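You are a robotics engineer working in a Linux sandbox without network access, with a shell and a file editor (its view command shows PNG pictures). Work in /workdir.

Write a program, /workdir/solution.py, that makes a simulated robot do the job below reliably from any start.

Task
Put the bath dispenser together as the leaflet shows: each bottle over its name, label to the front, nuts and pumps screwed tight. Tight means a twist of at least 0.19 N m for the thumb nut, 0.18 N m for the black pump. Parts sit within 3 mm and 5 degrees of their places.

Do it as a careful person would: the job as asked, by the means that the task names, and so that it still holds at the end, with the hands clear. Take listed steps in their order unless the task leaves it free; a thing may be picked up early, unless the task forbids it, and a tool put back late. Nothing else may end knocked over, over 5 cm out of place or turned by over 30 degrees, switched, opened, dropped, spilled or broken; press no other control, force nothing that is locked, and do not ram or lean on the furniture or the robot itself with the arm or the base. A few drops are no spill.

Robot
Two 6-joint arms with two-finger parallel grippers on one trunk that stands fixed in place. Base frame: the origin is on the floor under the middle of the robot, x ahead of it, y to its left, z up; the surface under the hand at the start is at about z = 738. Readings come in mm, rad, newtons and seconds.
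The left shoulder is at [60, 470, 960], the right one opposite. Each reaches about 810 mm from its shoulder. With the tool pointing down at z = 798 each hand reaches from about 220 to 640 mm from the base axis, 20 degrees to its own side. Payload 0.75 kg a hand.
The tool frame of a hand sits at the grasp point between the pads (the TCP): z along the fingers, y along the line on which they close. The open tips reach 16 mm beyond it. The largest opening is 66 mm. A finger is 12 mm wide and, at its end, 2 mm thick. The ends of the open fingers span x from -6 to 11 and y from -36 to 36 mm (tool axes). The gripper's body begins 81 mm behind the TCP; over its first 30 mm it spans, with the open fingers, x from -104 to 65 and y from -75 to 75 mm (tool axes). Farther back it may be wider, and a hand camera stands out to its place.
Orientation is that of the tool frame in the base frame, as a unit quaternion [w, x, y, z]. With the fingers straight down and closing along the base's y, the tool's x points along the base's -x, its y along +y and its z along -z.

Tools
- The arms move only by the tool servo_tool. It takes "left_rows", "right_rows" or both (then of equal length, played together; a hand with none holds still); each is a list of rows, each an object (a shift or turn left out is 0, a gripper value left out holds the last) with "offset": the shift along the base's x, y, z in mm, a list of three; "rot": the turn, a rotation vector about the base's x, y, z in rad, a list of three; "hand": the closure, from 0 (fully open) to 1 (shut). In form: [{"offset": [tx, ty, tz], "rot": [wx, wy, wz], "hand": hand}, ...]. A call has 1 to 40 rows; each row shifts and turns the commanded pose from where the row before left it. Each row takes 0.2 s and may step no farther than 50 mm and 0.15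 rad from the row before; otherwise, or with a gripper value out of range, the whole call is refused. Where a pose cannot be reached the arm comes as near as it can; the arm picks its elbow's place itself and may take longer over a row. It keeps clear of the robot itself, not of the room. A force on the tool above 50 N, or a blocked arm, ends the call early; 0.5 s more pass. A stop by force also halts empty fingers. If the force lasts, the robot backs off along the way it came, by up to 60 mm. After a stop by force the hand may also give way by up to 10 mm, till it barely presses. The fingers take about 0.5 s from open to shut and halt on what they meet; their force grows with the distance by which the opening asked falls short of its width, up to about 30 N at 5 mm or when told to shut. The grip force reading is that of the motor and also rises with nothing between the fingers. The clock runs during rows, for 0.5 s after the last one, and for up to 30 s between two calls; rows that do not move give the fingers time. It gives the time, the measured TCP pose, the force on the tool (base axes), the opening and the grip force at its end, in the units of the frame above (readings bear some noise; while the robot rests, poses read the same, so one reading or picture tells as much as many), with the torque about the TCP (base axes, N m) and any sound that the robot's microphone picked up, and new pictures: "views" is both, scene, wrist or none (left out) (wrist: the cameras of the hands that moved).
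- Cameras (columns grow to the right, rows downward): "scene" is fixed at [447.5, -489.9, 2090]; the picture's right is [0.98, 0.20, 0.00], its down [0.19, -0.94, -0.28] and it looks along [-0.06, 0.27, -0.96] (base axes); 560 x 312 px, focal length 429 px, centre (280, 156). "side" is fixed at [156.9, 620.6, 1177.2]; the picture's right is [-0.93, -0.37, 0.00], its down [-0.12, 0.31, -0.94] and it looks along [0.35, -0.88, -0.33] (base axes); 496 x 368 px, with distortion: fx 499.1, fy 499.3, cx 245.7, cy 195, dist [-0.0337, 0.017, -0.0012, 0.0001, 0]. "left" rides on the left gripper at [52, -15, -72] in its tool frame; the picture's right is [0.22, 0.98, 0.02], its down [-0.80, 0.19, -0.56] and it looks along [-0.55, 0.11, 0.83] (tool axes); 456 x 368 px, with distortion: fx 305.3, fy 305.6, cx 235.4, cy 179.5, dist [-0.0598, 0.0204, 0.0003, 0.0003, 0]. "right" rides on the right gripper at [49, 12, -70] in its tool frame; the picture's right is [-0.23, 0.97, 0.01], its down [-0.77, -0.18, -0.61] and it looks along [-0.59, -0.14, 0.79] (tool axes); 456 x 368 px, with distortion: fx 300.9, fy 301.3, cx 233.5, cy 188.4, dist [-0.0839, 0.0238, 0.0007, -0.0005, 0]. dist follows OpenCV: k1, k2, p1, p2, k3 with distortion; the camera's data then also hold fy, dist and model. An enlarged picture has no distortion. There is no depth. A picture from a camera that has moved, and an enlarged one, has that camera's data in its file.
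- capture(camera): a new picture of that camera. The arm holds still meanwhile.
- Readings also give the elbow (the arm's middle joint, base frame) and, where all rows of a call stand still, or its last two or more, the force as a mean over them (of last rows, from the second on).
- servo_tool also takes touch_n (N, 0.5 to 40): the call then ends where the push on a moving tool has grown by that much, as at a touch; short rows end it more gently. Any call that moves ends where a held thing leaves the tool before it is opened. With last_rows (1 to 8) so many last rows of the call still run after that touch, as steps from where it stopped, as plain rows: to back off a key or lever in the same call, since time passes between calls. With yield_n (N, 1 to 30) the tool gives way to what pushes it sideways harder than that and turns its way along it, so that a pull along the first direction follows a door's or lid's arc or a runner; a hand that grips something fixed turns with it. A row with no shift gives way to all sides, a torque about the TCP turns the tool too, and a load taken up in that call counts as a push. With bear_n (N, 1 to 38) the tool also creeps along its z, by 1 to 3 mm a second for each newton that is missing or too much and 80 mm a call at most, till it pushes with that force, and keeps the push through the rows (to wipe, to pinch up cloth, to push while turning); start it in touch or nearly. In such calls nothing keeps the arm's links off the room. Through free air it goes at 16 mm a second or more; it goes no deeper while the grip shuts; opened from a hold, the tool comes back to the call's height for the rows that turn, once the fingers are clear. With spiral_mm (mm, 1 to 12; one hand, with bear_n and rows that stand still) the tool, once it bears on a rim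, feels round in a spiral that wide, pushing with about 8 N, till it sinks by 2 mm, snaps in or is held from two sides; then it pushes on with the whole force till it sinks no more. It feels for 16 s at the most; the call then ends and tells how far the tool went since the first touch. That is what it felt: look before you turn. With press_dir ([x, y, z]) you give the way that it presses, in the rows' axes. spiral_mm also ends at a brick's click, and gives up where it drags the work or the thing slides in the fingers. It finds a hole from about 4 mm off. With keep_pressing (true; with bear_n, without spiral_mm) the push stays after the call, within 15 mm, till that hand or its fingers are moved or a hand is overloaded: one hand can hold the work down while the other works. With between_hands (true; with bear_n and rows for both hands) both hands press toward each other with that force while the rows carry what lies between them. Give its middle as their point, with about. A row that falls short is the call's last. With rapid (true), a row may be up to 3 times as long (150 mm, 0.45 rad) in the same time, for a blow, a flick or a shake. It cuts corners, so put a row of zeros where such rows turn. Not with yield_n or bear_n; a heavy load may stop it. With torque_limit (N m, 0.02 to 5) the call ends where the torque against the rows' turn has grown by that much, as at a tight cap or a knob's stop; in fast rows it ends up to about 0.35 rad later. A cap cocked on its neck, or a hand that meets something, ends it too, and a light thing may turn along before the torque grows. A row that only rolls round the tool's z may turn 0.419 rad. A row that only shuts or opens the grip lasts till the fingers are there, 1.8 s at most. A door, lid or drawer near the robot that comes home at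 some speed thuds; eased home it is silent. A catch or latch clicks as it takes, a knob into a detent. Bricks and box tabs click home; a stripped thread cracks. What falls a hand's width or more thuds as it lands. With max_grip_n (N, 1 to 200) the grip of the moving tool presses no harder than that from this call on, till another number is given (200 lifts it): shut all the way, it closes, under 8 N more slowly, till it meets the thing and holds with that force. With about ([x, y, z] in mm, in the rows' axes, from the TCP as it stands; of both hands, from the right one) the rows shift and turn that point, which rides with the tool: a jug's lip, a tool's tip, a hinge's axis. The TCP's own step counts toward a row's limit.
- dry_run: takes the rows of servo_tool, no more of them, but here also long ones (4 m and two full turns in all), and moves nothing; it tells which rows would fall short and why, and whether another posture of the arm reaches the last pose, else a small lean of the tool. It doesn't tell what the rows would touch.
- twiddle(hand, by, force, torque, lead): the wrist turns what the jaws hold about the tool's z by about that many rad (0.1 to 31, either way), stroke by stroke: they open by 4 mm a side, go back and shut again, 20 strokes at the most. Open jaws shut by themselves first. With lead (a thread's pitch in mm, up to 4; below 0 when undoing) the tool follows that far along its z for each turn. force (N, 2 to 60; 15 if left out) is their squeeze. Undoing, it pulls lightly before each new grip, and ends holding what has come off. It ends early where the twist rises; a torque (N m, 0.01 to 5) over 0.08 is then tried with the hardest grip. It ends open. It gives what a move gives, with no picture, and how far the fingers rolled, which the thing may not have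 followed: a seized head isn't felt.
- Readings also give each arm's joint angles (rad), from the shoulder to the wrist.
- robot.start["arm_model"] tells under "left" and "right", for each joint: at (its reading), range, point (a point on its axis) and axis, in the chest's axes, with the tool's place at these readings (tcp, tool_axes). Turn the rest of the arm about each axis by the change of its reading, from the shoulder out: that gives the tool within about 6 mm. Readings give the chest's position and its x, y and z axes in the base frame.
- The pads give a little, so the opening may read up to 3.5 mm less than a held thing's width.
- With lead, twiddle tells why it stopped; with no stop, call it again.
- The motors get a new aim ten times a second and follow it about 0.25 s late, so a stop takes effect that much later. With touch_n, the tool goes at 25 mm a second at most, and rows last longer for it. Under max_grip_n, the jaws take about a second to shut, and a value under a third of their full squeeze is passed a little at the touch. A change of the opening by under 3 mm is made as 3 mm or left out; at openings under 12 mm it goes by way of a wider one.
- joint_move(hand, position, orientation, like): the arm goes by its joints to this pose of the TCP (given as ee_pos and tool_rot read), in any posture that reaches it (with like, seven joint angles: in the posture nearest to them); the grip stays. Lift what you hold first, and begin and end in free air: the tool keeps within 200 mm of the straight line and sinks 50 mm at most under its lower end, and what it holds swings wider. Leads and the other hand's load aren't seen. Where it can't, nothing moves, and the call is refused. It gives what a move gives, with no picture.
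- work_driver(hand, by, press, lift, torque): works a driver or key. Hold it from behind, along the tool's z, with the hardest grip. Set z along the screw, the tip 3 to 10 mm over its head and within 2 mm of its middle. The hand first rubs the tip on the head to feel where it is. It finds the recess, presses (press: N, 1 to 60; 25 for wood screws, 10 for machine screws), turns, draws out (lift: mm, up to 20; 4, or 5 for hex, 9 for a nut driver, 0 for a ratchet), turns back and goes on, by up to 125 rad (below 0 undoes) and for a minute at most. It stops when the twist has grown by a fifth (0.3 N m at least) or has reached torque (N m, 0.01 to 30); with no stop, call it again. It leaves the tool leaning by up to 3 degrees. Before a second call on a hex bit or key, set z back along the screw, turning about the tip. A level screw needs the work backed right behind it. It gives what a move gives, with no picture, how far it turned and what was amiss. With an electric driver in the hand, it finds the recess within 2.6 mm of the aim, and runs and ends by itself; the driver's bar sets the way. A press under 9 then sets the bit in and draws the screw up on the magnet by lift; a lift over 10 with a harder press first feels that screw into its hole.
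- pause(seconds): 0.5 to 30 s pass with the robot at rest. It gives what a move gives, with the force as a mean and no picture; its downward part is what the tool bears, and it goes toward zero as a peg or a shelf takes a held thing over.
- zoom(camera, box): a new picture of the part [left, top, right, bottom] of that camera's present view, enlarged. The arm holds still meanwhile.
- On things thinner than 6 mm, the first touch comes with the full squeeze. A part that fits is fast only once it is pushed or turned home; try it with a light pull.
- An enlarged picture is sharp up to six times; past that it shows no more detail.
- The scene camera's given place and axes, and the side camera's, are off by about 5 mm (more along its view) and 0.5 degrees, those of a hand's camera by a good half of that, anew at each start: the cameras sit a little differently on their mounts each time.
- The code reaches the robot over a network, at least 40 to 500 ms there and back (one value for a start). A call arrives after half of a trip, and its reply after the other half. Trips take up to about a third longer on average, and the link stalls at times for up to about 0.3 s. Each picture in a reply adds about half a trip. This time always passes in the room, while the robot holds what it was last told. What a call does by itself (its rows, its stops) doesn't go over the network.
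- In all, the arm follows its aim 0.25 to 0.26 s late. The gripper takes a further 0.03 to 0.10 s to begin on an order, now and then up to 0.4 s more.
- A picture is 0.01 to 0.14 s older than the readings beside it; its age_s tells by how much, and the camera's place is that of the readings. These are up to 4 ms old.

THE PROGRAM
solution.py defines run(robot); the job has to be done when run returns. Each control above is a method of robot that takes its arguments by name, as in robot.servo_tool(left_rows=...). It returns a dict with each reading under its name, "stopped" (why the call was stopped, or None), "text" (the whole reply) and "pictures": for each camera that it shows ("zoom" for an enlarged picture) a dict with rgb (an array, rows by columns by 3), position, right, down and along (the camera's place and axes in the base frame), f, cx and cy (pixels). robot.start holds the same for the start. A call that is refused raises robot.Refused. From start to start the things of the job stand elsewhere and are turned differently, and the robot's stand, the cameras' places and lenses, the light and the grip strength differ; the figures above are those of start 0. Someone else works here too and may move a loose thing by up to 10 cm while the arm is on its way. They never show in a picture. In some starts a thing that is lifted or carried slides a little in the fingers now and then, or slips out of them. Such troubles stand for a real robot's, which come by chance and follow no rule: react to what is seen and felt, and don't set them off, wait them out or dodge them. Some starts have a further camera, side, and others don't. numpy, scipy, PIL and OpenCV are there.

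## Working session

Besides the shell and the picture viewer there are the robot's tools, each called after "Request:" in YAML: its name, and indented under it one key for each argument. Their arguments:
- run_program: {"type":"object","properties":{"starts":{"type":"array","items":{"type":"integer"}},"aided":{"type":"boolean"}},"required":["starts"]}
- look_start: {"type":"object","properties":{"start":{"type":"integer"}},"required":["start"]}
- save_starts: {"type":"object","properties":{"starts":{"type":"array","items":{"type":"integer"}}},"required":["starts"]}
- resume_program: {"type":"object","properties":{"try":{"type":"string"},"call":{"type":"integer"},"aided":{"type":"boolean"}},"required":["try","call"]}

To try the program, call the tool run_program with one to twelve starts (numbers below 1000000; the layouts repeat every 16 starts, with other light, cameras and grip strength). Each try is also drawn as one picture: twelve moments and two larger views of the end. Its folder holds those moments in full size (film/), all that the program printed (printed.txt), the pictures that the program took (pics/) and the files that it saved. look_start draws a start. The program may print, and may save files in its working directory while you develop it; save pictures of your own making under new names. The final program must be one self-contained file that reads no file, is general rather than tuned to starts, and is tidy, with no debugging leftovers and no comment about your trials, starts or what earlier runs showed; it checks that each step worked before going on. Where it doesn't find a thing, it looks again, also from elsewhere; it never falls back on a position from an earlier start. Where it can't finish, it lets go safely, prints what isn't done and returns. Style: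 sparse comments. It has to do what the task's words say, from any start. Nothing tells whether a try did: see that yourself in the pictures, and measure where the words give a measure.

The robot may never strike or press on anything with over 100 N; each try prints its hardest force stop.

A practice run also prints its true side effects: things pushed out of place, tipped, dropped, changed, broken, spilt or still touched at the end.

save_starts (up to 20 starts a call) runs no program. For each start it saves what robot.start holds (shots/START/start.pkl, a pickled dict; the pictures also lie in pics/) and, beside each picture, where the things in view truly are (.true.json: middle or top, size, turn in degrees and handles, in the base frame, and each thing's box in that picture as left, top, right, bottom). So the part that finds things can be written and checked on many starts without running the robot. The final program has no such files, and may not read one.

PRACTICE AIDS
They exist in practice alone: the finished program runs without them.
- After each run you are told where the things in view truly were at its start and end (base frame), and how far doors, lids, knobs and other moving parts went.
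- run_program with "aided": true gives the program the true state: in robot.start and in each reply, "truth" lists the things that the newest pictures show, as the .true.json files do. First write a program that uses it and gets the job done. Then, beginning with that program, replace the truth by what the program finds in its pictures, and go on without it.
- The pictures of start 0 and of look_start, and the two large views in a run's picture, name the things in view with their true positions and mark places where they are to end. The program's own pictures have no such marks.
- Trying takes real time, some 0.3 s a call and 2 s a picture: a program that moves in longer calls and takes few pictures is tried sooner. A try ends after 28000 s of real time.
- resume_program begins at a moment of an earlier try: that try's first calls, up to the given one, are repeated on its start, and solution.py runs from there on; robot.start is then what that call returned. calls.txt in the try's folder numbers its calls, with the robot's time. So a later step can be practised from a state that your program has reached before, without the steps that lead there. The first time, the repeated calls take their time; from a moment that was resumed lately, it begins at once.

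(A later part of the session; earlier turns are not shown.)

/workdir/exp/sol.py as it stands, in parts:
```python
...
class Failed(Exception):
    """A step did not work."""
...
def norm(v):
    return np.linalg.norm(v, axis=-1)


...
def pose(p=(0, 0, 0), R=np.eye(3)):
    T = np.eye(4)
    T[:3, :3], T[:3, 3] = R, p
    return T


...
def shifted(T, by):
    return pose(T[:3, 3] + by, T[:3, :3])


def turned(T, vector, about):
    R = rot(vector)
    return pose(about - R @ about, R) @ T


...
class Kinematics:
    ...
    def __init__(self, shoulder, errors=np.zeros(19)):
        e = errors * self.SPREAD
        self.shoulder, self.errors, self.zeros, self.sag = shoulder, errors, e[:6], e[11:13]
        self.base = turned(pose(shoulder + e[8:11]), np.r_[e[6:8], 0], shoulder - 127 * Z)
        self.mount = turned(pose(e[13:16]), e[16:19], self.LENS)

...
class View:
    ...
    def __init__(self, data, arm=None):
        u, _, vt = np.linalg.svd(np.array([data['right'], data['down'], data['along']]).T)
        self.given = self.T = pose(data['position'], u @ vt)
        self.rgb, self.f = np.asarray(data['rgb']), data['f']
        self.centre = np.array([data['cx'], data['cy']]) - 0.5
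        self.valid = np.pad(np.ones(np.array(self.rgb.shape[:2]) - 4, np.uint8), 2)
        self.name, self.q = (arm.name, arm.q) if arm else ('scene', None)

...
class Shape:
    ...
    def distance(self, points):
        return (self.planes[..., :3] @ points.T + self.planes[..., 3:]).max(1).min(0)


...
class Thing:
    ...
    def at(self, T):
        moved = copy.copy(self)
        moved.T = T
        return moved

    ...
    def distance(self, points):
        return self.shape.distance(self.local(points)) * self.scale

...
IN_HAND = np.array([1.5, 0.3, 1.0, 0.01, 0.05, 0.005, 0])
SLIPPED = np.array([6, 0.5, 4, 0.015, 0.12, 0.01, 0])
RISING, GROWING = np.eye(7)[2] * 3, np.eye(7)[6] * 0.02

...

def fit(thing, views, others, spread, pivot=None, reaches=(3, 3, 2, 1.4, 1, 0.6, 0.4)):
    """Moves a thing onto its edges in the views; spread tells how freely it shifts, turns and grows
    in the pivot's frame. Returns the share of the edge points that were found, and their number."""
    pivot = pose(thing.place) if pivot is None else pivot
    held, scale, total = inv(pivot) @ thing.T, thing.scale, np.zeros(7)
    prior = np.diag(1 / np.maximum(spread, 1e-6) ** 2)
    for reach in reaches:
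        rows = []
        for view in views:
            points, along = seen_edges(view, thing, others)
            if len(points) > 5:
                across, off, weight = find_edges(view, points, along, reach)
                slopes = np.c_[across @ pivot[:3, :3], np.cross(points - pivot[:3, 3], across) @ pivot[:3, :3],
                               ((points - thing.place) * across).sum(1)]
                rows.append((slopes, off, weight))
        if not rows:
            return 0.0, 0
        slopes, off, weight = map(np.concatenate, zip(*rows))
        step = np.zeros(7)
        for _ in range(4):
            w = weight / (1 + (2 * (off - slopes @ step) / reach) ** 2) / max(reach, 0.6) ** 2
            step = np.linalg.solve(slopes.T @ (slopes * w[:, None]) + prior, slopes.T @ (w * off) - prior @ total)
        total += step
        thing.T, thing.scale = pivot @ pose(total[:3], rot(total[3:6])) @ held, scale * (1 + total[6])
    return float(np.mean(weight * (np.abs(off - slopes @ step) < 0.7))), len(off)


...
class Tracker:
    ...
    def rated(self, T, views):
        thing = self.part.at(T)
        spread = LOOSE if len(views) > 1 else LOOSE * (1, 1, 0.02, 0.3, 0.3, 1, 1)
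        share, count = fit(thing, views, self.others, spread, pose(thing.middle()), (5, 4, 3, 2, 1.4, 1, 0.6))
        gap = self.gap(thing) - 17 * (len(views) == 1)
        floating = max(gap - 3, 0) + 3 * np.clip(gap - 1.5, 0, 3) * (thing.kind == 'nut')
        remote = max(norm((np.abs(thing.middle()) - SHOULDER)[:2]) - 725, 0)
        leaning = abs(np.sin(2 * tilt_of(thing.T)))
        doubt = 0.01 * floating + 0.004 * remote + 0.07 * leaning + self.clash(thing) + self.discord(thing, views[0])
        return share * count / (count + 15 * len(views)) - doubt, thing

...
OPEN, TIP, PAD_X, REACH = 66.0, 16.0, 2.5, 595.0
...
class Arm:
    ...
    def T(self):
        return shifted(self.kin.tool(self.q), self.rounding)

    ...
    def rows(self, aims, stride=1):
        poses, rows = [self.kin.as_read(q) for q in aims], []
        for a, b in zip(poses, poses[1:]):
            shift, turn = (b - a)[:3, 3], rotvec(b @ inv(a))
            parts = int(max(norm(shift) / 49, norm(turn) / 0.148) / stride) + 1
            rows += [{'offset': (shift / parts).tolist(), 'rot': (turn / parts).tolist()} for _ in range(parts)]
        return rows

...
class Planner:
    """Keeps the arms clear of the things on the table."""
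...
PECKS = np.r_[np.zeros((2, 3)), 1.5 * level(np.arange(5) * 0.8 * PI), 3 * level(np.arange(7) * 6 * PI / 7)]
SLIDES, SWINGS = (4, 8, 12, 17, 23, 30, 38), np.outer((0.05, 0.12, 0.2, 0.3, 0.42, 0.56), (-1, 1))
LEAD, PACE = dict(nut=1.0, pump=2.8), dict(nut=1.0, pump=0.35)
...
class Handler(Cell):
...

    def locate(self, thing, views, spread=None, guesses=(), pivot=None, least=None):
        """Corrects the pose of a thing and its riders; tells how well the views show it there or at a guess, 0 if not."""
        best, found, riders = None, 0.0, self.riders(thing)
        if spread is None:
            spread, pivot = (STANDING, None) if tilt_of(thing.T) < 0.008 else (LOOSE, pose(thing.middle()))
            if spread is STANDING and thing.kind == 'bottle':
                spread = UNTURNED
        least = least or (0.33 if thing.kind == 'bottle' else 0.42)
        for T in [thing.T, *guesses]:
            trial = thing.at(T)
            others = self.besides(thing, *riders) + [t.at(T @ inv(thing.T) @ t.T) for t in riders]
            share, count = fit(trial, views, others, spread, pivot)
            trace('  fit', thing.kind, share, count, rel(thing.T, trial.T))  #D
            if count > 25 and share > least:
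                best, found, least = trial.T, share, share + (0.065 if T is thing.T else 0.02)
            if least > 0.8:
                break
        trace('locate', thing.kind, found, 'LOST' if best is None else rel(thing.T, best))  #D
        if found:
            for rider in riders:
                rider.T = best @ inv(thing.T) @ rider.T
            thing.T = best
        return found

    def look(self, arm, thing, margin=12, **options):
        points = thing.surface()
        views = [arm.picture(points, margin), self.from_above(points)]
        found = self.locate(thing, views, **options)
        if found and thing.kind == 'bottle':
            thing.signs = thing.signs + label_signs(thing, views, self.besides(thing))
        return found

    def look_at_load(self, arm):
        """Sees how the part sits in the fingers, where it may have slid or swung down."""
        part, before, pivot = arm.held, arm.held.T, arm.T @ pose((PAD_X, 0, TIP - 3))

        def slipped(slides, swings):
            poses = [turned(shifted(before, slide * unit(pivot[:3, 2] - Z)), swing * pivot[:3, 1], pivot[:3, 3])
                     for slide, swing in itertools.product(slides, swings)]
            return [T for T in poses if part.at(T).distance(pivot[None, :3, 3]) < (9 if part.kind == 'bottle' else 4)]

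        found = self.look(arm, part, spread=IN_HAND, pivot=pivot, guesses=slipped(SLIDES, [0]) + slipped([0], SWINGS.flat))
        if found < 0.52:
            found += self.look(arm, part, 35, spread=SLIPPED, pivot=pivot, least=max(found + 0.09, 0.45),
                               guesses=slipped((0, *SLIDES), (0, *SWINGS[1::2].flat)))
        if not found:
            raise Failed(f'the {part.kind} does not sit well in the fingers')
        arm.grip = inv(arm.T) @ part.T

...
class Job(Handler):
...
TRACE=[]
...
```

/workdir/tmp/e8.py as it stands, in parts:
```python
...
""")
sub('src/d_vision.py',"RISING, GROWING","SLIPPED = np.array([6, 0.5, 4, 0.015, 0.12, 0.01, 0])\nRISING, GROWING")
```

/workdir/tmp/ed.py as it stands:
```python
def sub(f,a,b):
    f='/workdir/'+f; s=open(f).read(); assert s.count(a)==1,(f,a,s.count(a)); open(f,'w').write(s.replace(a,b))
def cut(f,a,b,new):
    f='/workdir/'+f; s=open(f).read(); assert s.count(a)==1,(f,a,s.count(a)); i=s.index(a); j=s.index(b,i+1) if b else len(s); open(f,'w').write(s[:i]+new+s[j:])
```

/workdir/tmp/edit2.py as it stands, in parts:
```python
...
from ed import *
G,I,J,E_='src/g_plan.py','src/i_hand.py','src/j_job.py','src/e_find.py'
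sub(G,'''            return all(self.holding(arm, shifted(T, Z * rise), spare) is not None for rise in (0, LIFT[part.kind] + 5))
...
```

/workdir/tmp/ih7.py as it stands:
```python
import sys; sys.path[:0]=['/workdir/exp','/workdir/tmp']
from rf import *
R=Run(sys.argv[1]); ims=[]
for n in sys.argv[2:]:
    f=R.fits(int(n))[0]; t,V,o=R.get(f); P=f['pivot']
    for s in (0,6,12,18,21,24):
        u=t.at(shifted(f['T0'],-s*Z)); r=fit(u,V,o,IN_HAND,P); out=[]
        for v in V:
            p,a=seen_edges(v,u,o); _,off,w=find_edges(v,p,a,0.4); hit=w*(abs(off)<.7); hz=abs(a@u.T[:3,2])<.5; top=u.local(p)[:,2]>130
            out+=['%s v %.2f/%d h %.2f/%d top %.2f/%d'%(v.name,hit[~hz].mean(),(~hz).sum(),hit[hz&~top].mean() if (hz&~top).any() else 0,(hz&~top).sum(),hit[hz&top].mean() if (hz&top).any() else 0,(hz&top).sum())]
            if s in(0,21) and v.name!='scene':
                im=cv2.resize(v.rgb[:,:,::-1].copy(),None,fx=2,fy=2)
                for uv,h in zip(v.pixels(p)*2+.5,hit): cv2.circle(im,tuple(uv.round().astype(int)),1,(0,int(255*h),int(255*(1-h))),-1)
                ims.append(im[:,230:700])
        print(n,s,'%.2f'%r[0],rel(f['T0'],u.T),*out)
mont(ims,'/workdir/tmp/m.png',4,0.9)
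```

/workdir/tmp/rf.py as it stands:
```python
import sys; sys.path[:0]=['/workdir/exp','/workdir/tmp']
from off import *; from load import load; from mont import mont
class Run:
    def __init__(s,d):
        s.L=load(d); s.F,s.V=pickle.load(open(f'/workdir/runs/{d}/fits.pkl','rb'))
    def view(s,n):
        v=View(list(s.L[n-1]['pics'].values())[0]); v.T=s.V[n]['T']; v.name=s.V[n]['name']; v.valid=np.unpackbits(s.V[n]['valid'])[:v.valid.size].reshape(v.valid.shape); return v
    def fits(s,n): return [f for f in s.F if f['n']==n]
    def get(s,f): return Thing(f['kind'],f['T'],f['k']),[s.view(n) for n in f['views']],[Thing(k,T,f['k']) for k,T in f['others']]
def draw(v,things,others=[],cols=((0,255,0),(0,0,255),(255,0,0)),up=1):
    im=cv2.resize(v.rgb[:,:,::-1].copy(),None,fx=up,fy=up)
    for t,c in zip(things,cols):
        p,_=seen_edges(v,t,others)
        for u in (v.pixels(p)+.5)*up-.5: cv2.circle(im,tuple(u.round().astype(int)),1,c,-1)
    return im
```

View /workdir/tmp/m.png

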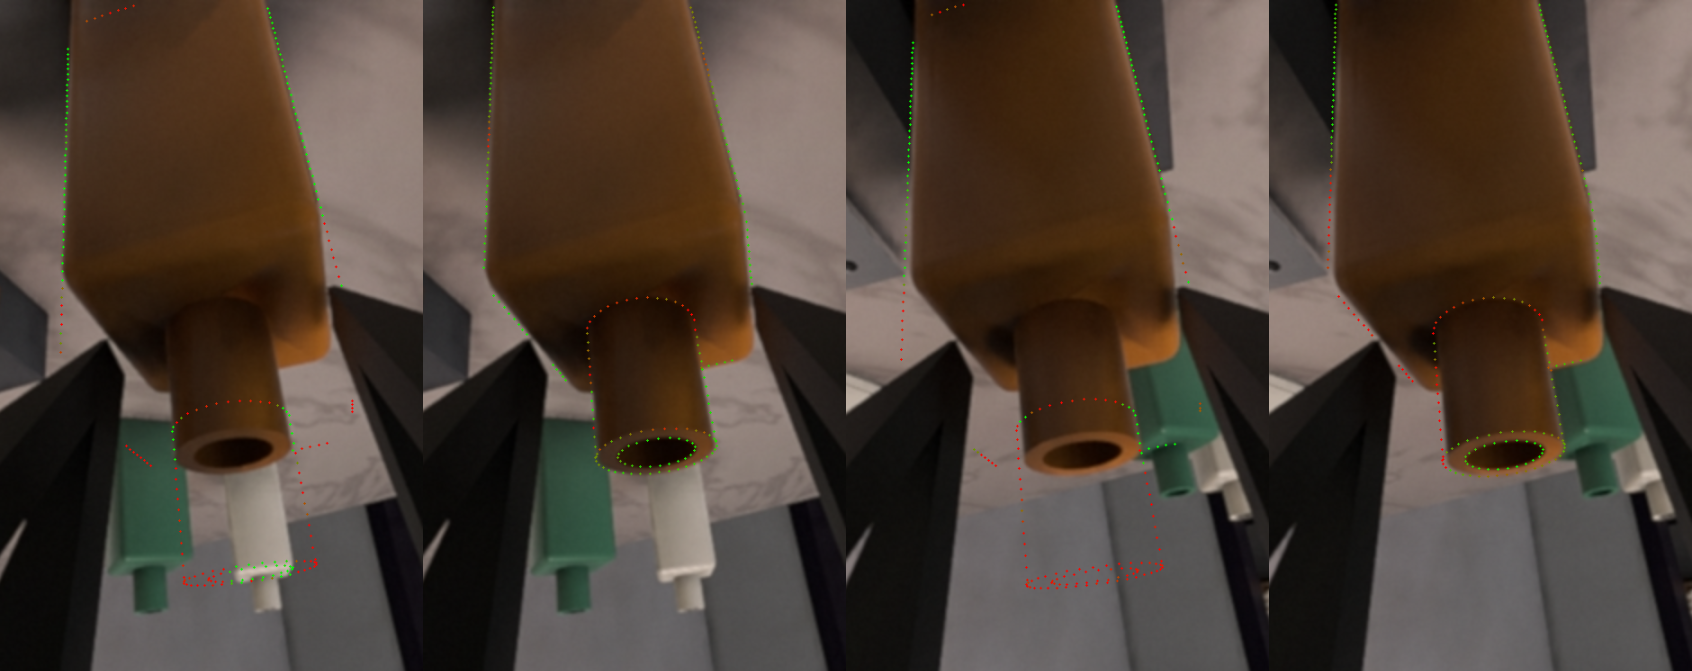

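```bash
cd /workdir && cat > tmp/edit3.py <<'E'
import sys; sys.path[:0]=['/workdir/tmp']
from ed import *
D,I='src/d_vision.py','src/i_hand.py'
sub(D,'''def fit(thing, views, others, spread, pivot=None, reaches=(3, 3, 2, 1.4, 1, 0.6, 0.4)):
    """Moves a thing onto its edges in the views; spread tells how freely it shifts, turns and grows
    in the pivot's frame. Returns the share of the edge points that were found, and their number."""
''','''def fit(thing, views, others, spread, pivot=None, reaches=(3, 3, 2, 1.4, 1, 0.6, 0.4), sides=1.0):
    """Moves a thing onto its edges in the views; spread tells how freely it shifts, turns and grows in the pivot's
    frame. Returns the share of the edge points that were found, upright ones weighted by sides, and their number."""
''')
sub(D,'''                rows.append((slopes, off, weight))
''','''                rows.append((slopes, off, weight, np.where(np.abs(along @ thing.T[:3, 2]) > 0.5, sides, 1)))
''')
sub(D,'''        slopes, off, weight = map(''','''        slopes, off, weight, counts = map(''')
sub(D,'''float(np.mean(weight * (np.abs(off - slopes @ step) < 0.7)))''','''float(np.average(weight * (np.abs(off - slopes @ step) < 0.7), weights=counts))''')
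sub(I,'''pivot=None, least=None):''','''pivot=None, least=None, **options):''')
sub(I,'''fit(trial, views, others, spread, pivot)''','''fit(trial, views, others, spread, pivot, **options)''')
sub(I,'''SLIDES, SWINGS = (4, 8, 12, 17, 23, 30, 38),''','''SLIDES, SWINGS = np.arange(3.5, 39, 3.5),''')
cut(I,'''        def slipped(slides, swings):''','''        if not found:
            raise Failed(f'the {part.kind} does not sit well''','''        def look(slides, swings, ways, **options):
            poses = [turned(shifted(before, slide * way), swing * pivot[:3, 1], pivot[:3, 3])
                     for slide, swing, way in itertools.product(slides, swings, ways)]
            poses = [T for T in poses if part.at(T).distance(pivot[None, :3, 3]) < (9 if part.kind == 'bottle' else 4)]
            return poses

        found = self.look(arm, part, spread=IN_HAND, pivot=pivot, sides=0.3, guesses=look(SLIDES, [0], [-Z]) + look([0], SWINGS.flat, [-Z]))
        if found < 0.5:
            found += self.look(arm, part, 35, spread=SLIPPED, pivot=pivot, sides=0.3, least=max(found + 0.09, 0.45), reaches=WIDE,
                               guesses=look((0, *SLIDES[1::2]), (0, *SWINGS[1::2].flat), [-Z, pivot[:3, 2]]))
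''')
sub(D,'''RISING, GROWING =''','''WIDE = 5, 4, 3, 2, 1.4, 1, 0.6
RISING, GROWING =''')
sub('src/e_find.py','(5, 4, 3, 2, 1.4, 1, 0.6))','WIDE)')
E
python3 tmp/edit3.py; python3 build.py -; cat tmp/par.sh; cat > tmp/ih8.py <<'E'
# benchmark: pretend the load has slid; usage ih8.py part(0/1) kind
import sys; sys.path[:0]=['/workdir/exp','/workdir/tmp']
from rf import *
import sol,types,glob
cv2.setNumThreads(1); rng=np.random.default_rng(1); kind=sys.argv[2]; res=[]
for d in sorted(glob.glob('/workdir/runs/02[6789]_start*'))[int(sys.argv[1])::2]:
  R=Run(d.split('/')[-1]); G=[list(g) for n,g in itertools.groupby([f for f in R.F if f['spread'][1]==0.3 and f['kind']==kind],key=lambda f:f['n'])]
  if not G or d[-2:] in('83','71'): continue
  for i in rng.permutation(len(G))[:int(sys.argv[3])]:
    f=max(G[i],key=lambda f:f['r'][0]+.065*(f is G[i][0])); t,vs,o=R.get(f); P=f['pivot']; true=t.T
    for s in (0,rng.uniform(3,22 if kind=='bottle' else 8)):
      t.T=shifted(true,Z*s); j=Job.__new__(Job); Planner.__init__(j); j.things=o+[t]; j.look=lambda arm,th,m=0,**k: j.locate(th,vs,**k)
      arm=types.SimpleNamespace(held=t,T=P@pose((-PAD_X,0,3-TIP))); sol.TRACE.clear(); t0=time.time()
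      try: j.look_at_load(arm); e=norm(t.place-true[:3,3])
      except Failed: e=99
      sh=[float(l.split()[2]) for l in sol.TRACE if 'fit' in l]; res.append((s,e,sh[0],max(sh),time.time()-t0))
      if e>2.5: print(d[-12:],f['n'],'s %.0f e %.1f'%(s,e),'own',sh[0],'best',max(sh),[str(l)[7:] for l in sol.TRACE if 'locate' in str(l)])
  del R
r=np.array(res); z=r[:,0]==0
print(len(r),'true share',np.percentile(r[z,2],[0,5,25,50]),'false share',np.percentile(r[~z,2],[50,75,95,100]),'gap',np.percentile((r[:,3]-r[:,2])[~z],[0,5,25,50]),'time',r[:,4].mean(),r[:,4].max())
E
export OMP_NUM_THREADS=1 OPENBLAS_NUM_THREADS=1; (python3 tmp/ih8.py 0 bottle 3 & python3 tmp/ih8.py 1 bottle 3; wait) 2>&1 | cut -c1-220
```

```text
#!/bin/bash
cd /workdir; (python3 $1 0 1 2 3 4 5 6 7 > tmp/o1.txt 2>&1 &  python3 $1 8 9 10 11 12 13 14 15 > tmp/o2.txt 2>&1; wait); cat tmp/o1.txt tmp/o2.txt
28_start1006 203 s 0 e 8.9 own 0.49 best 0.67 ['bottle 0.67 [ 0.  -0.2 -8.9 -0.1 -0.  -0. ]']
28_start1006 203 s 12 e 8.8 own 0.46 best 0.67 ['bottle 0.67 [ -0.1  -0.3 -20.4  -0.1  -0.   -0. ]']
28_start1006 206 s 5 e 6.0 own 0.55 best 0.61 ['bottle 0.55 [ 2.2  0.8  0.3  0.4 -1.1 -0. ]']
28_start1008 119 s 0 e 3.4 own 0.58 best 0.59 ['bottle 0.58 [ 0.3 -2.7 -1.9 -2.4 -0.2 -0. ]']
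28_start1008 119 s 18 e 3.3 own 0.42 best 0.59 ['bottle 0.58 [  0.3  -3.5 -19.6  -2.4  -0.2  -0. ]']
108 true share [0.49 0.58 0.66 0.71] false share [0.48 0.54 0.72 0.75] gap [0.   0.01 0.15 0.22] time 0.8785207735167609 2.2176051139831543
/026_start38 203 s 11 e 14.5 own 0.42 best 0.61 ['bottle 0.61 [-5.6 -0.8  2.6 -0.7  4.7 -0.2]']
/026_start50 165 s 0 e 3.5 own 0.55 best 0.64 ['bottle 0.64 [-0.2 -3.4  1.  -1.9  0.2  0.1]']
/026_start50 165 s 22 e 3.3 own 0.49 best 0.66 ['bottle 0.49 [-0.2 -0.8  0.5  0.2  0.2 -0. ]', 'bottle 0.66 [ -0.1  -3.3 -20.9  -2.1  -0.1   0.2]']
/027_start75 122 s 18 e 11.3 own 0.32 best 0.51 ['bottle 0.51 [-1.  -0.  -6.4 -0.1  1.4 -0.1]']
108 true share [0.49 0.56 0.66 0.71] false share [0.47 0.51 0.65 0.79] gap [0.   0.05 0.18 0.24] time 1.0487196445465088 6.185113906860352
```

```bash
cd /workdir && sed -i 's/for s in (0,6,12,18,21,24):/for s in (-12,-6,-2,0,2,6):/; s/IN_HAND,P)/IN_HAND,P,sides=.3)/; s/if s in(0,21) and v.name!=.scene.:/if s==0:/' tmp/ih7.py; python3 tmp/ih7.py 026_start38 203; cp tmp/m.png tmp/m1.png; python3 tmp/ih7.py 027_start75 122; python3 -c "
import cv2,numpy as np
a,b=cv2.imread('/workdir/tmp/m1.png'),cv2.imread('/workdir/tmp/m.png'); h=min(len(a),len(b)); cv2.imwrite('/workdir/tmp/m.png',np.hstack([a[:h,:846],b[:h,:846]]))"
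```

```text
numpy/_core/fromnumeric.py:3860: RuntimeWarning: Mean of empty slice.
  return _methods._mean(a, axis=axis, dtype=dtype,
numpy/_core/_methods.py:144: RuntimeWarning: invalid value encountered in scalar divide
  ret = ret.dtype.type(ret / rcount)
Traceback (most recent call last):
  File "/workdir/tmp/ih7.py", line 9, in <module>
    p,a=seen_edges(v,u,o); _,off,w=find_edges(v,p,a,0.4); hit=w*(abs(off)<.7); hz=abs(a@u.T[:3,2])<.5; top=u.local(p)[:,2]>130
                                   ~~~~~~~~~~^^^^^^^^^^^
  File "/workdir/exp/sol.py", line 599, in find_edges
    profile = view.smooth_at(view.pixels(grid).reshape(len(points), -1, 2), 0.6 * step / pixel).reshape(grid.shape).mean(1)
                             ~~~~~~~~~~~~~~~~~~~~~~~~~^^^^^^^^^^^^^^^^^^^^
ValueError: cannot reshape array of size 0 into shape (0,newaxis,2)
numpy/_core/fromnumeric.py:3860: RuntimeWarning: Mean of empty slice.
  return _methods._mean(a, axis=axis, dtype=dtype,
numpy/_core/_methods.py:144: RuntimeWarning: invalid value encountered in scalar divide
  ret = ret.dtype.type(ret / rcount)
Traceback (most recent call last):
  File "/workdir/tmp/ih7.py", line 9, in <module>
    p,a=seen_edges(v,u,o); _,off,w=find_edges(v,p,a,0.4); hit=w*(abs(off)<.7); hz=abs(a@u.T[:3,2])<.5; top=u.local(p)[:,2]>130
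                                   ~~~~~~~~~~^^^^^^^^^^^
  File "/workdir/exp/sol.py", line 599, in find_edges
    profile = view.smooth_at(view.pixels(grid).reshape(len(points), -1, 2), 0.6 * step / pixel).reshape(grid.shape).mean(1)
                             ~~~~~~~~~~~~~~~~~~~~~~~~~^^^^^^^^^^^^^^^^^^^^
ValueError: cannot reshape array of size 0 into shape (0,newaxis,2)
```

View /workdir/tmp/m.png

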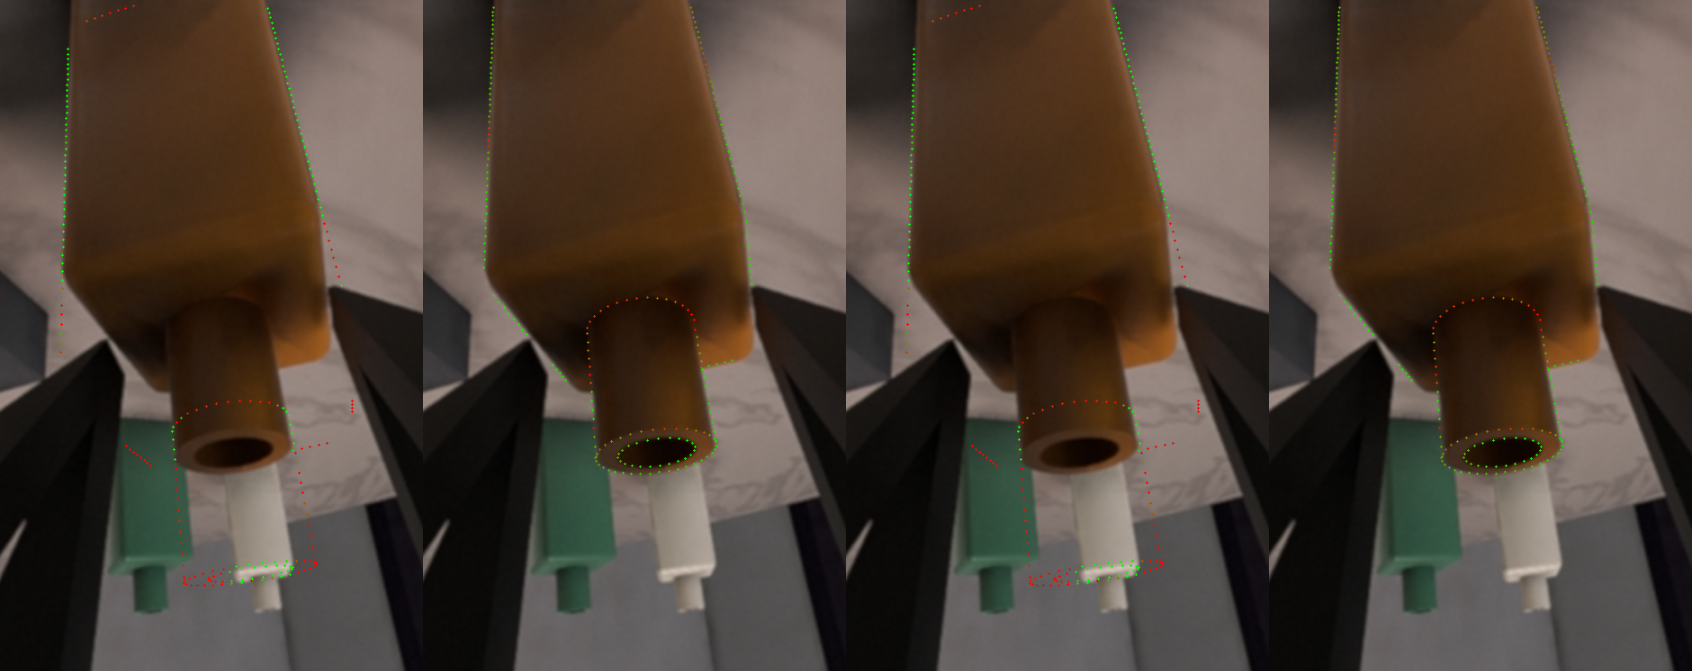

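```bash
cd /workdir && wc -l src/*.py && cat src/i_hand.py
```

```text
   164 src/a_geom.py
   242 src/b_camera.py
   156 src/c_shapes.py
    66 src/d_vision.py
   261 src/e_find.py
   271 src/f_arm.py
   446 src/g_plan.py
   100 src/h_cell.py
   285 src/i_hand.py
   225 src/j_job.py
  2216 total
# ---------------------------------------------------------------- handling parts

PLATE_ENDS = (-STUD_X, 0, 0), (STUD_X, 0, 0)
# For a part and what takes it: the heights above its seat at which it has to pass an edge, and the points that must fit.
ENTRIES = {
    ('bottle', 'stand'): [(SLAB_TOP - FLOOR, [(25, 25, 0), (-25, -25, 0)])],
    ('plate', 'stand'): [(FLOOR + NECK_TOP - POST_TOP, PLATE_ENDS), (STUD_TOP - POST_TOP, PLATE_ENDS)],
    ('nut', 'stand'): [(STUD_TOP - NUT_SET, [(0, 0, 0)])],
    ('pump', 'bottle'): [(NECK_TOP - PUMP_SET + TUBE, [(0, 0, -TUBE)]), (NECK_TOP - PUMP_SET, [(0, 0, 0)])],
    ('pump', 'block'): [(TUBE, [(0, 0, -TUBE)])]}
PECKS = np.r_[np.zeros((2, 3)), 1.5 * level(np.arange(5) * 0.8 * PI), 3 * level(np.arange(7) * 6 * PI / 7)]
SLIDES, SWINGS = np.arange(3.5, 39, 3.5), np.outer((0.05, 0.12, 0.2, 0.3, 0.42, 0.56), (-1, 1))
LEAD, PACE = dict(nut=1.0, pump=2.8), dict(nut=1.0, pump=0.35)
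STILL_LOOSE = dict(nut=NUT_SET - 3.5, pump=FLOOR + PUMP_SET - 2.7)
SNUG, FREE, FIRM, TIGHT = 0.13, 0.17, 0.24, 0.33  # N m as read, with up to 0.14 of friction


class Handler(Cell):
    def host_of(self, part, T):
        """The thing in or on which a part at this pose sits."""
        for kind, (x, y) in ('bottle', (9, 9)), ('stand', (140, 45)), ('block', (115, 35)):
            for thing in self.every(kind):
                u, v, w = np.abs(thing.local(T[:3, 3]))
                if u < x and v < y and w > 8 and (kind != 'bottle' or part.kind == 'pump'):
                    return thing
        return None

    def riders(self, thing):
        loose = self.besides(thing, *[arm.held for arm in self.arms.values()])
        return [rider for t in loose if self.host_of(t, t.T) is thing for rider in [t] + self.riders(t)]

    def locate(self, thing, views, spread=None, guesses=(), pivot=None, least=None, **options):
        """Corrects the pose of a thing and its riders; tells how well the views show it there or at a guess, 0 if not."""
        best, found, riders = None, 0.0, self.riders(thing)
        if spread is None:
            spread, pivot = (STANDING, None) if tilt_of(thing.T) < 0.008 else (LOOSE, pose(thing.middle()))
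            if spread is STANDING and thing.kind == 'bottle':
                spread = UNTURNED
        least = least or (0.33 if thing.kind == 'bottle' else 0.42)
        for T in [thing.T, *guesses]:
            trial = thing.at(T)
            others = self.besides(thing, *riders) + [t.at(T @ inv(thing.T) @ t.T) for t in riders]
            share, count = fit(trial, views, others, spread, pivot, **options)
            trace('  fit', thing.kind, share, count, rel(thing.T, trial.T))  #D
            if count > 25 and share > least:
                best, found, least = trial.T, share, share + (0.065 if T is thing.T else 0.02)
            if least > 0.8:
                break
        trace('locate', thing.kind, found, 'LOST' if best is None else rel(thing.T, best))  #D
        if found:
            for rider in riders:
                rider.T = best @ inv(thing.T) @ rider.T
            thing.T = best
        return found

    def look(self, arm, thing, margin=12, **options):
        points = thing.surface()
        views = [arm.picture(points, margin), self.from_above(points)]
        found = self.locate(thing, views, **options)
        if found and thing.kind == 'bottle':
            thing.signs = thing.signs + label_signs(thing, views, self.besides(thing))
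        return found

    def look_at_load(self, arm):
        """Sees how the part sits in the fingers, where it may have slid or swung down."""
        part, before, pivot = arm.held, arm.held.T, arm.T @ pose((PAD_X, 0, TIP - 3))

        def look(slides, swings, ways, **options):
            poses = [turned(shifted(before, slide * way), swing * pivot[:3, 1], pivot[:3, 3])
                     for slide, swing, way in itertools.product(slides, swings, ways)]
            poses = [T for T in poses if part.at(T).distance(pivot[None, :3, 3]) < (9 if part.kind == 'bottle' else 4)]
            return poses

        found = self.look(arm, part, spread=IN_HAND, pivot=pivot, sides=0.3, guesses=look(SLIDES, [0], [-Z]) + look([0], SWINGS.flat, [-Z]))
        if found < 0.5:
            found += self.look(arm, part, 35, spread=SLIPPED, pivot=pivot, sides=0.3, least=max(found + 0.09, 0.45), reaches=WIDE,
                               guesses=look((0, *SLIDES[1::2]), (0, *SWINGS[1::2].flat), [-Z, pivot[:3, 2]]))
        if not found:
            raise Failed(f'the {part.kind} does not sit well in the fingers')
        arm.grip = inv(arm.T) @ part.T

    def look_at_host(self, arm, host):
        host = self.stand if host.kind == 'bottle' else host
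        pushed = [host.T @ pose(Y * y, rot(Z * by)) for y in range(-16, 17, 8) for by in np.linspace(-0.12, 0.12, 5)]
        found = self.look(arm, host, least=0.3)
        if found < 0.45 and not self.look(arm, host, 30, guesses=pushed, least=0.3):
            raise Failed(f'the {host.kind} has moved')

    def take(self, arm, grasp, part):
        self.travel(arm, backed_off(part.T @ grasp.T))
        arm.open(grasp.opening)
        for _ in range(2):
            if not self.look(arm, part):
                raise Failed(f'the {part.kind} is not where it was')
            T = part.T @ grasp.T
            if arm.T[2, 3] > T[2, 3] + 30:
                arm.slide(backed_off(T, 20))
        arm.settle(backed_off(T, 14 if grasp.in_hole else 8), 2, slack=4)
        if apply(T, fingers(0))[..., 2].min() < self.table + 1.5:
            arm.settle(arm.raised(T, 4), 1.2, slack=2.5)
            arm.lower(T[2, 3] - 5, 3)
        else:
            arm.settle(T, 1.2)
        arm.shut()
        trace('gripped', part.kind, arm.width, grasp.width, rel(T, arm.T))  #D
        if abs(arm.width + 1.5 - grasp.width) > 5:
            raise Failed(f'the fingers missed the {part.kind}')
        arm.held, arm.grip = part, grasp.grip
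        arm.grip[::2, 3] = (inv(arm.T) @ part.T)[::2, 3]

    def drag(self, arm, grasp, spot):
        part, rest = arm.held, self.every('rest')[0]
        pulled_along = spot @ inv(part.T) @ rest.T
        arm.slide(shifted(spot @ inv(arm.grip), Z), 0.15)
        self.let_go(arm)
        part.T = pose(np.r_[part.place[:2], spot[2, 3]], rot(Z * yaw_of(part.T)))
        if not self.look(arm, part, guesses=[turned(part.T, Z * by, (spot @ grasp.T)[:3, 3]) for by in (-0.04, 0.04)]):
            raise Failed('the plate did not follow')
        self.look(arm, rest, guesses=[pulled_along], least=0.3)

    def lift(self, arm, grasp):
        part, floor = arm.held, arm.T[2, 3]
        for _ in range(3):
            if part.kind == 'bottle' and arm.strain(arm.T):
                trace('HAUL', arm.strain(arm.T), self.haul(arm))  #D
                arm.slide(shifted(arm.T, self.haul(arm) + 4 * Z), 0.3)
            top = shifted(arm.T, Z * (floor + grasp.lift + 2 - arm.T[2, 3]))
            arm.slide(top, 0.3)
            if part.kind != 'bottle':
                break
            weight = np.clip(arm.weigh(), part.weight, min(1.3 * part.weight, HEAVIEST))
            trace('WEIGHT', arm.weigh(), weight, arm.T[2, 3] - floor)  #D
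            for bottle in self.every('bottle'):
                bottle.weight = weight
            if arm.T[2, 3] > floor + 0.53 * grasp.lift:
                break
            arm.play[1] += arm.kin.joints(top)[1] - arm.q[1]
        self.look_at_load(arm)

    def put(self, arm, grasp, spot):
        part, host = arm.held, self.host_of(arm.held, spot)
        entries = ENTRIES.get((part.kind, host.kind), []) if host else []
        seat = inv(host.T) @ spot if host else spot

        def tool(height):
            T = self.holding(arm, shifted(host.T @ seat if host else seat, Z * height))
            if T is None and host:
                raise Failed(f'the {part.kind} cannot be set down as it is held')
            return shifted(spot @ inv(grasp.grip), Z * height) if T is None else T

        self.travel(arm, tool(grasp.lift + 4))
        for height, points in entries:
            for aside in PECKS:
                self.look_at_load(arm)
                self.look_at_host(arm, host)
                T = shifted(tool(height * part.scale), aside * (2.5 if height >= TUBE else 1))
                arm.settle(arm.raised(T, 6), 0.8, apply(arm.grip, np.array(points) * part.scale), 2.5)
                passed = arm.lower(T[2, 3] - min(height / 2, 4))
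                if not passed and part.kind == 'pump' and height < TUBE and arm.T[2, 3] < T[2, 3] + 4:
                    passed = arm.stir(T[2, 3] - 2.5) and arm.lower(T[2, 3] - 5.5, 6)
                trace('PECK', part.kind, height, aside[:2], passed, rel(T @ arm.grip, part.T))  #D
                if passed:
                    break
                arm.slide(arm.spared(shifted(arm.T, 9 * Z)), 0.25)
            else:
                raise Failed(f'the {part.kind} does not go in')
            if height > TUBE:
                arm.slide(tool((height - TUBE + 14) * part.scale), 0.25)
        if entries:
            if arm.T[2, 3] > tool(8)[2, 3]:
                arm.slide(arm.spared(tool(4)), 0.2)
        else:
            self.look_at_load(arm)
            arm.settle(arm.raised(tool(0), 14), 3, slack=4)
        arm.lower(tool(0)[2, 3] - 12, 6)
        trace('SEATED', part.kind, rel(tool(0) @ arm.grip, part.T))  #D
        resting = host.T @ seat if host else shifted(spot, (part.middle() - part.at(spot).middle()) * (X + Y))
        self.let_go(arm)
        caught, part.T = [part.T] * int(part.place[2] > resting[2, 3] + 3), resting
        if not self.look(arm, part, guesses=caught):
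            raise Failed(f'the {part.kind} did not stay as it was put')

    def let_go(self, arm):
        arm.follow([arm.q])
        arm.held = None
        arm.open(arm.width + 16)
        arm.slide(backed_off(arm.T))

    def look_at_thread(self, arm, part, spot, views):
        """Finds a seated nut or pump anew, and the stand with it if that has shifted."""
        views = views + [arm.picture(part.core())]
        spread = np.array([3, 3, 1, 0.0005, 0.0005, 0.2 * (part.kind == 'pump'), 0])
        found = self.locate(part, views, spread)
        if not found or norm((self.stand.local(part.place) - spot)[:2]) > 2.5:
            seen = part.T
            self.look_at_host(arm, self.stand)
            part.T = seen if found else shifted(seen, (self.stand.point(spot) - seen[:3, 3]) * (X + Y))
            if not found and not self.look(arm, part, spread=spread):
                raise Failed(f'the {part.kind} has left its thread')

    def grip_round(self, arm, part, yaw, lean):
        """Takes a new grip on a seated nut or pump, from just above it; tells whether the fingers hold it well."""
        grasp = round_grasp(part, yaw, lean)
        T = pose(part.place) @ grasp.T
        if not round_grasp(part, yaw - yaw_of(part.T), lean).spares(part):
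            return False
        if arm.T[2, 3] > T[2, 3] + 20:
            arm.settle(backed_off(T), 3, slack=6)
            arm.slide(backed_off(T, 5), 0.7)
        arm.settle(T, slack=1.2 if part.kind == 'nut' else 2)
        arm.shut()
        return abs(arm.width + 1.5 - grasp.width) < 4

    def stand_yaw(self, centre):
        guesses = [turned(self.stand.T, -Z * by, centre) for by in (0.03, 0.06, 0.1)]
        self.locate(self.stand, [self.from_above(self.stand.surface())], guesses=guesses, least=0.3)
        return yaw_of(self.stand.T)

    def stroke(self, arm, part, span, feeling, home):
        """Turns the gripped part clockwise, in one go or step by step, and keeps it from creeping away from home.
        Returns the angle and the greatest twist, which counts for more if it turned the whole stand."""
        start, before, centre, twist = arm.kin.tool(arm.q), part.T, part.place, 0.0
        pull = unit((home - centre) * (X + Y)) * np.clip(0.4 * norm((home - centre)[:2]) - 1, 0, 2.5)

        def screwed(T, angle):
            return shifted(turned(T, -Z * angle, centre), -Z * LEAD[part.kind] * angle / (2 * PI))

        path = [arm.kin.joints(shifted(screwed(start, share * span), share * pull - Z))
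                for share in np.linspace(0, 1, int(span / 0.08) + 2)[1:]]
        felt = []  #D
        if feeling:
            unturned = self.stand_yaw(centre)
            for row in arm.steps(path, 0.7 * PACE[part.kind]):
                stop, twist = arm.send([row])['stopped'], max(twist, arm.twist())
                felt.append(arm.twist())  #D
                if stop or twist > TIGHT:
                    break
                if twist > FREE and wrap(unturned - self.stand_yaw(centre)) > 0.045:
                    twist += TIGHT - FIRM
                    trace('STAND TURNS', np.degrees(unturned - yaw_of(self.stand.T)))  #D
                    break
        else:
            stop = arm.follow(path, PACE[part.kind], torque_limit=SNUG)['stopped']
            twist = FIRM if stop else arm.twist()
        angle = wrap(yaw_of(start @ inv(arm.T)) - span / 2) + span / 2
        trace('stroke', part.kind, arm.name, '%.0f of %.0f' % (np.degrees(angle), np.degrees(span)), int(feeling), bool(stop), 'tw', arm.twist(), 'w', arm.width, 'z', self.stand.local(centre)[2], ' '.join('%.0f' % (100 * t) for t in felt))  #D
        part.T = screwed(before, angle)
        return angle, twist

    def screw(self, part, spot):
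        """Runs the part down in long strokes, then tightens it in short ones while feeling the twist.
        Where the fingers slip early, or the part still looks high, it takes more strokes to be sure."""
        sweeps, opening, home = self.sweeps(part), round_grasp(part, 0, 0).opening, part.place
        arm, last, ended, views = None, None, 0.0, []
        feeling, sure, total, misses = False, 0.0, 0.0, 0
        for count in range(80):
            sweep, yaws = self.short_stroke(part, sweeps, last, count % 3 - 1) if feeling else self.long_stroke(part, sweeps, arm)
            if part.kind == 'nut' and sweep is last:
                back = np.linspace(ended, yaws[0], int(abs(ended - yaws[0]) / 0.1) + 2)
                arm.go([arm.kin.joints(pose(part.place + 5 * Z) @ round_grasp(part, yaw, sweep.lean).T) for yaw in back], 2)
            else:
                if arm:
                    arm.slide(backed_off(arm.T), 0.7)
                arm, last = sweep.arm, sweep
                self.travel(arm, backed_off(pose(part.place) @ round_grasp(part, yaws[0], sweep.lean).T))
                if abs(arm.width - opening) > 3:
                    arm.open(opening)
            self.look_at_thread(arm, part, spot, views)
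            if self.grip_round(arm, part, yaws[0], sweep.lean):
                angle, twist = self.stroke(arm, part, yaws[0] - yaws[-1], feeling, home)
                down = self.stand.local(part.place)[2] < STILL_LOOSE[part.kind]
                gain = np.interp(twist, (FREE, FIRM, TIGHT), (0.1, 0.35, 1)) * (1 if down else 0.3)
                sure, feeling = (sure + gain) * (feeling and twist > FREE), twist > FREE
            else:
                angle, misses = 0.0, misses + 1
                trace('MISS', part.kind, arm.width)  #D
            arm.open(opening)
            total, ended = total + angle, yaws[0] - angle
            if sure >= 1 or misses > 3 or total * LEAD[part.kind] > 2 * PI * 10:
                break
            views = [arm.picture(part.core())]
        arm.slide(backed_off(arm.T))
        trace('SCREWED', part.kind, sure, total / 2 / PI, self.stand.local(part.place))  #D
        if sure < 1:
            raise Failed(f'the {part.kind} does not get tight')
```

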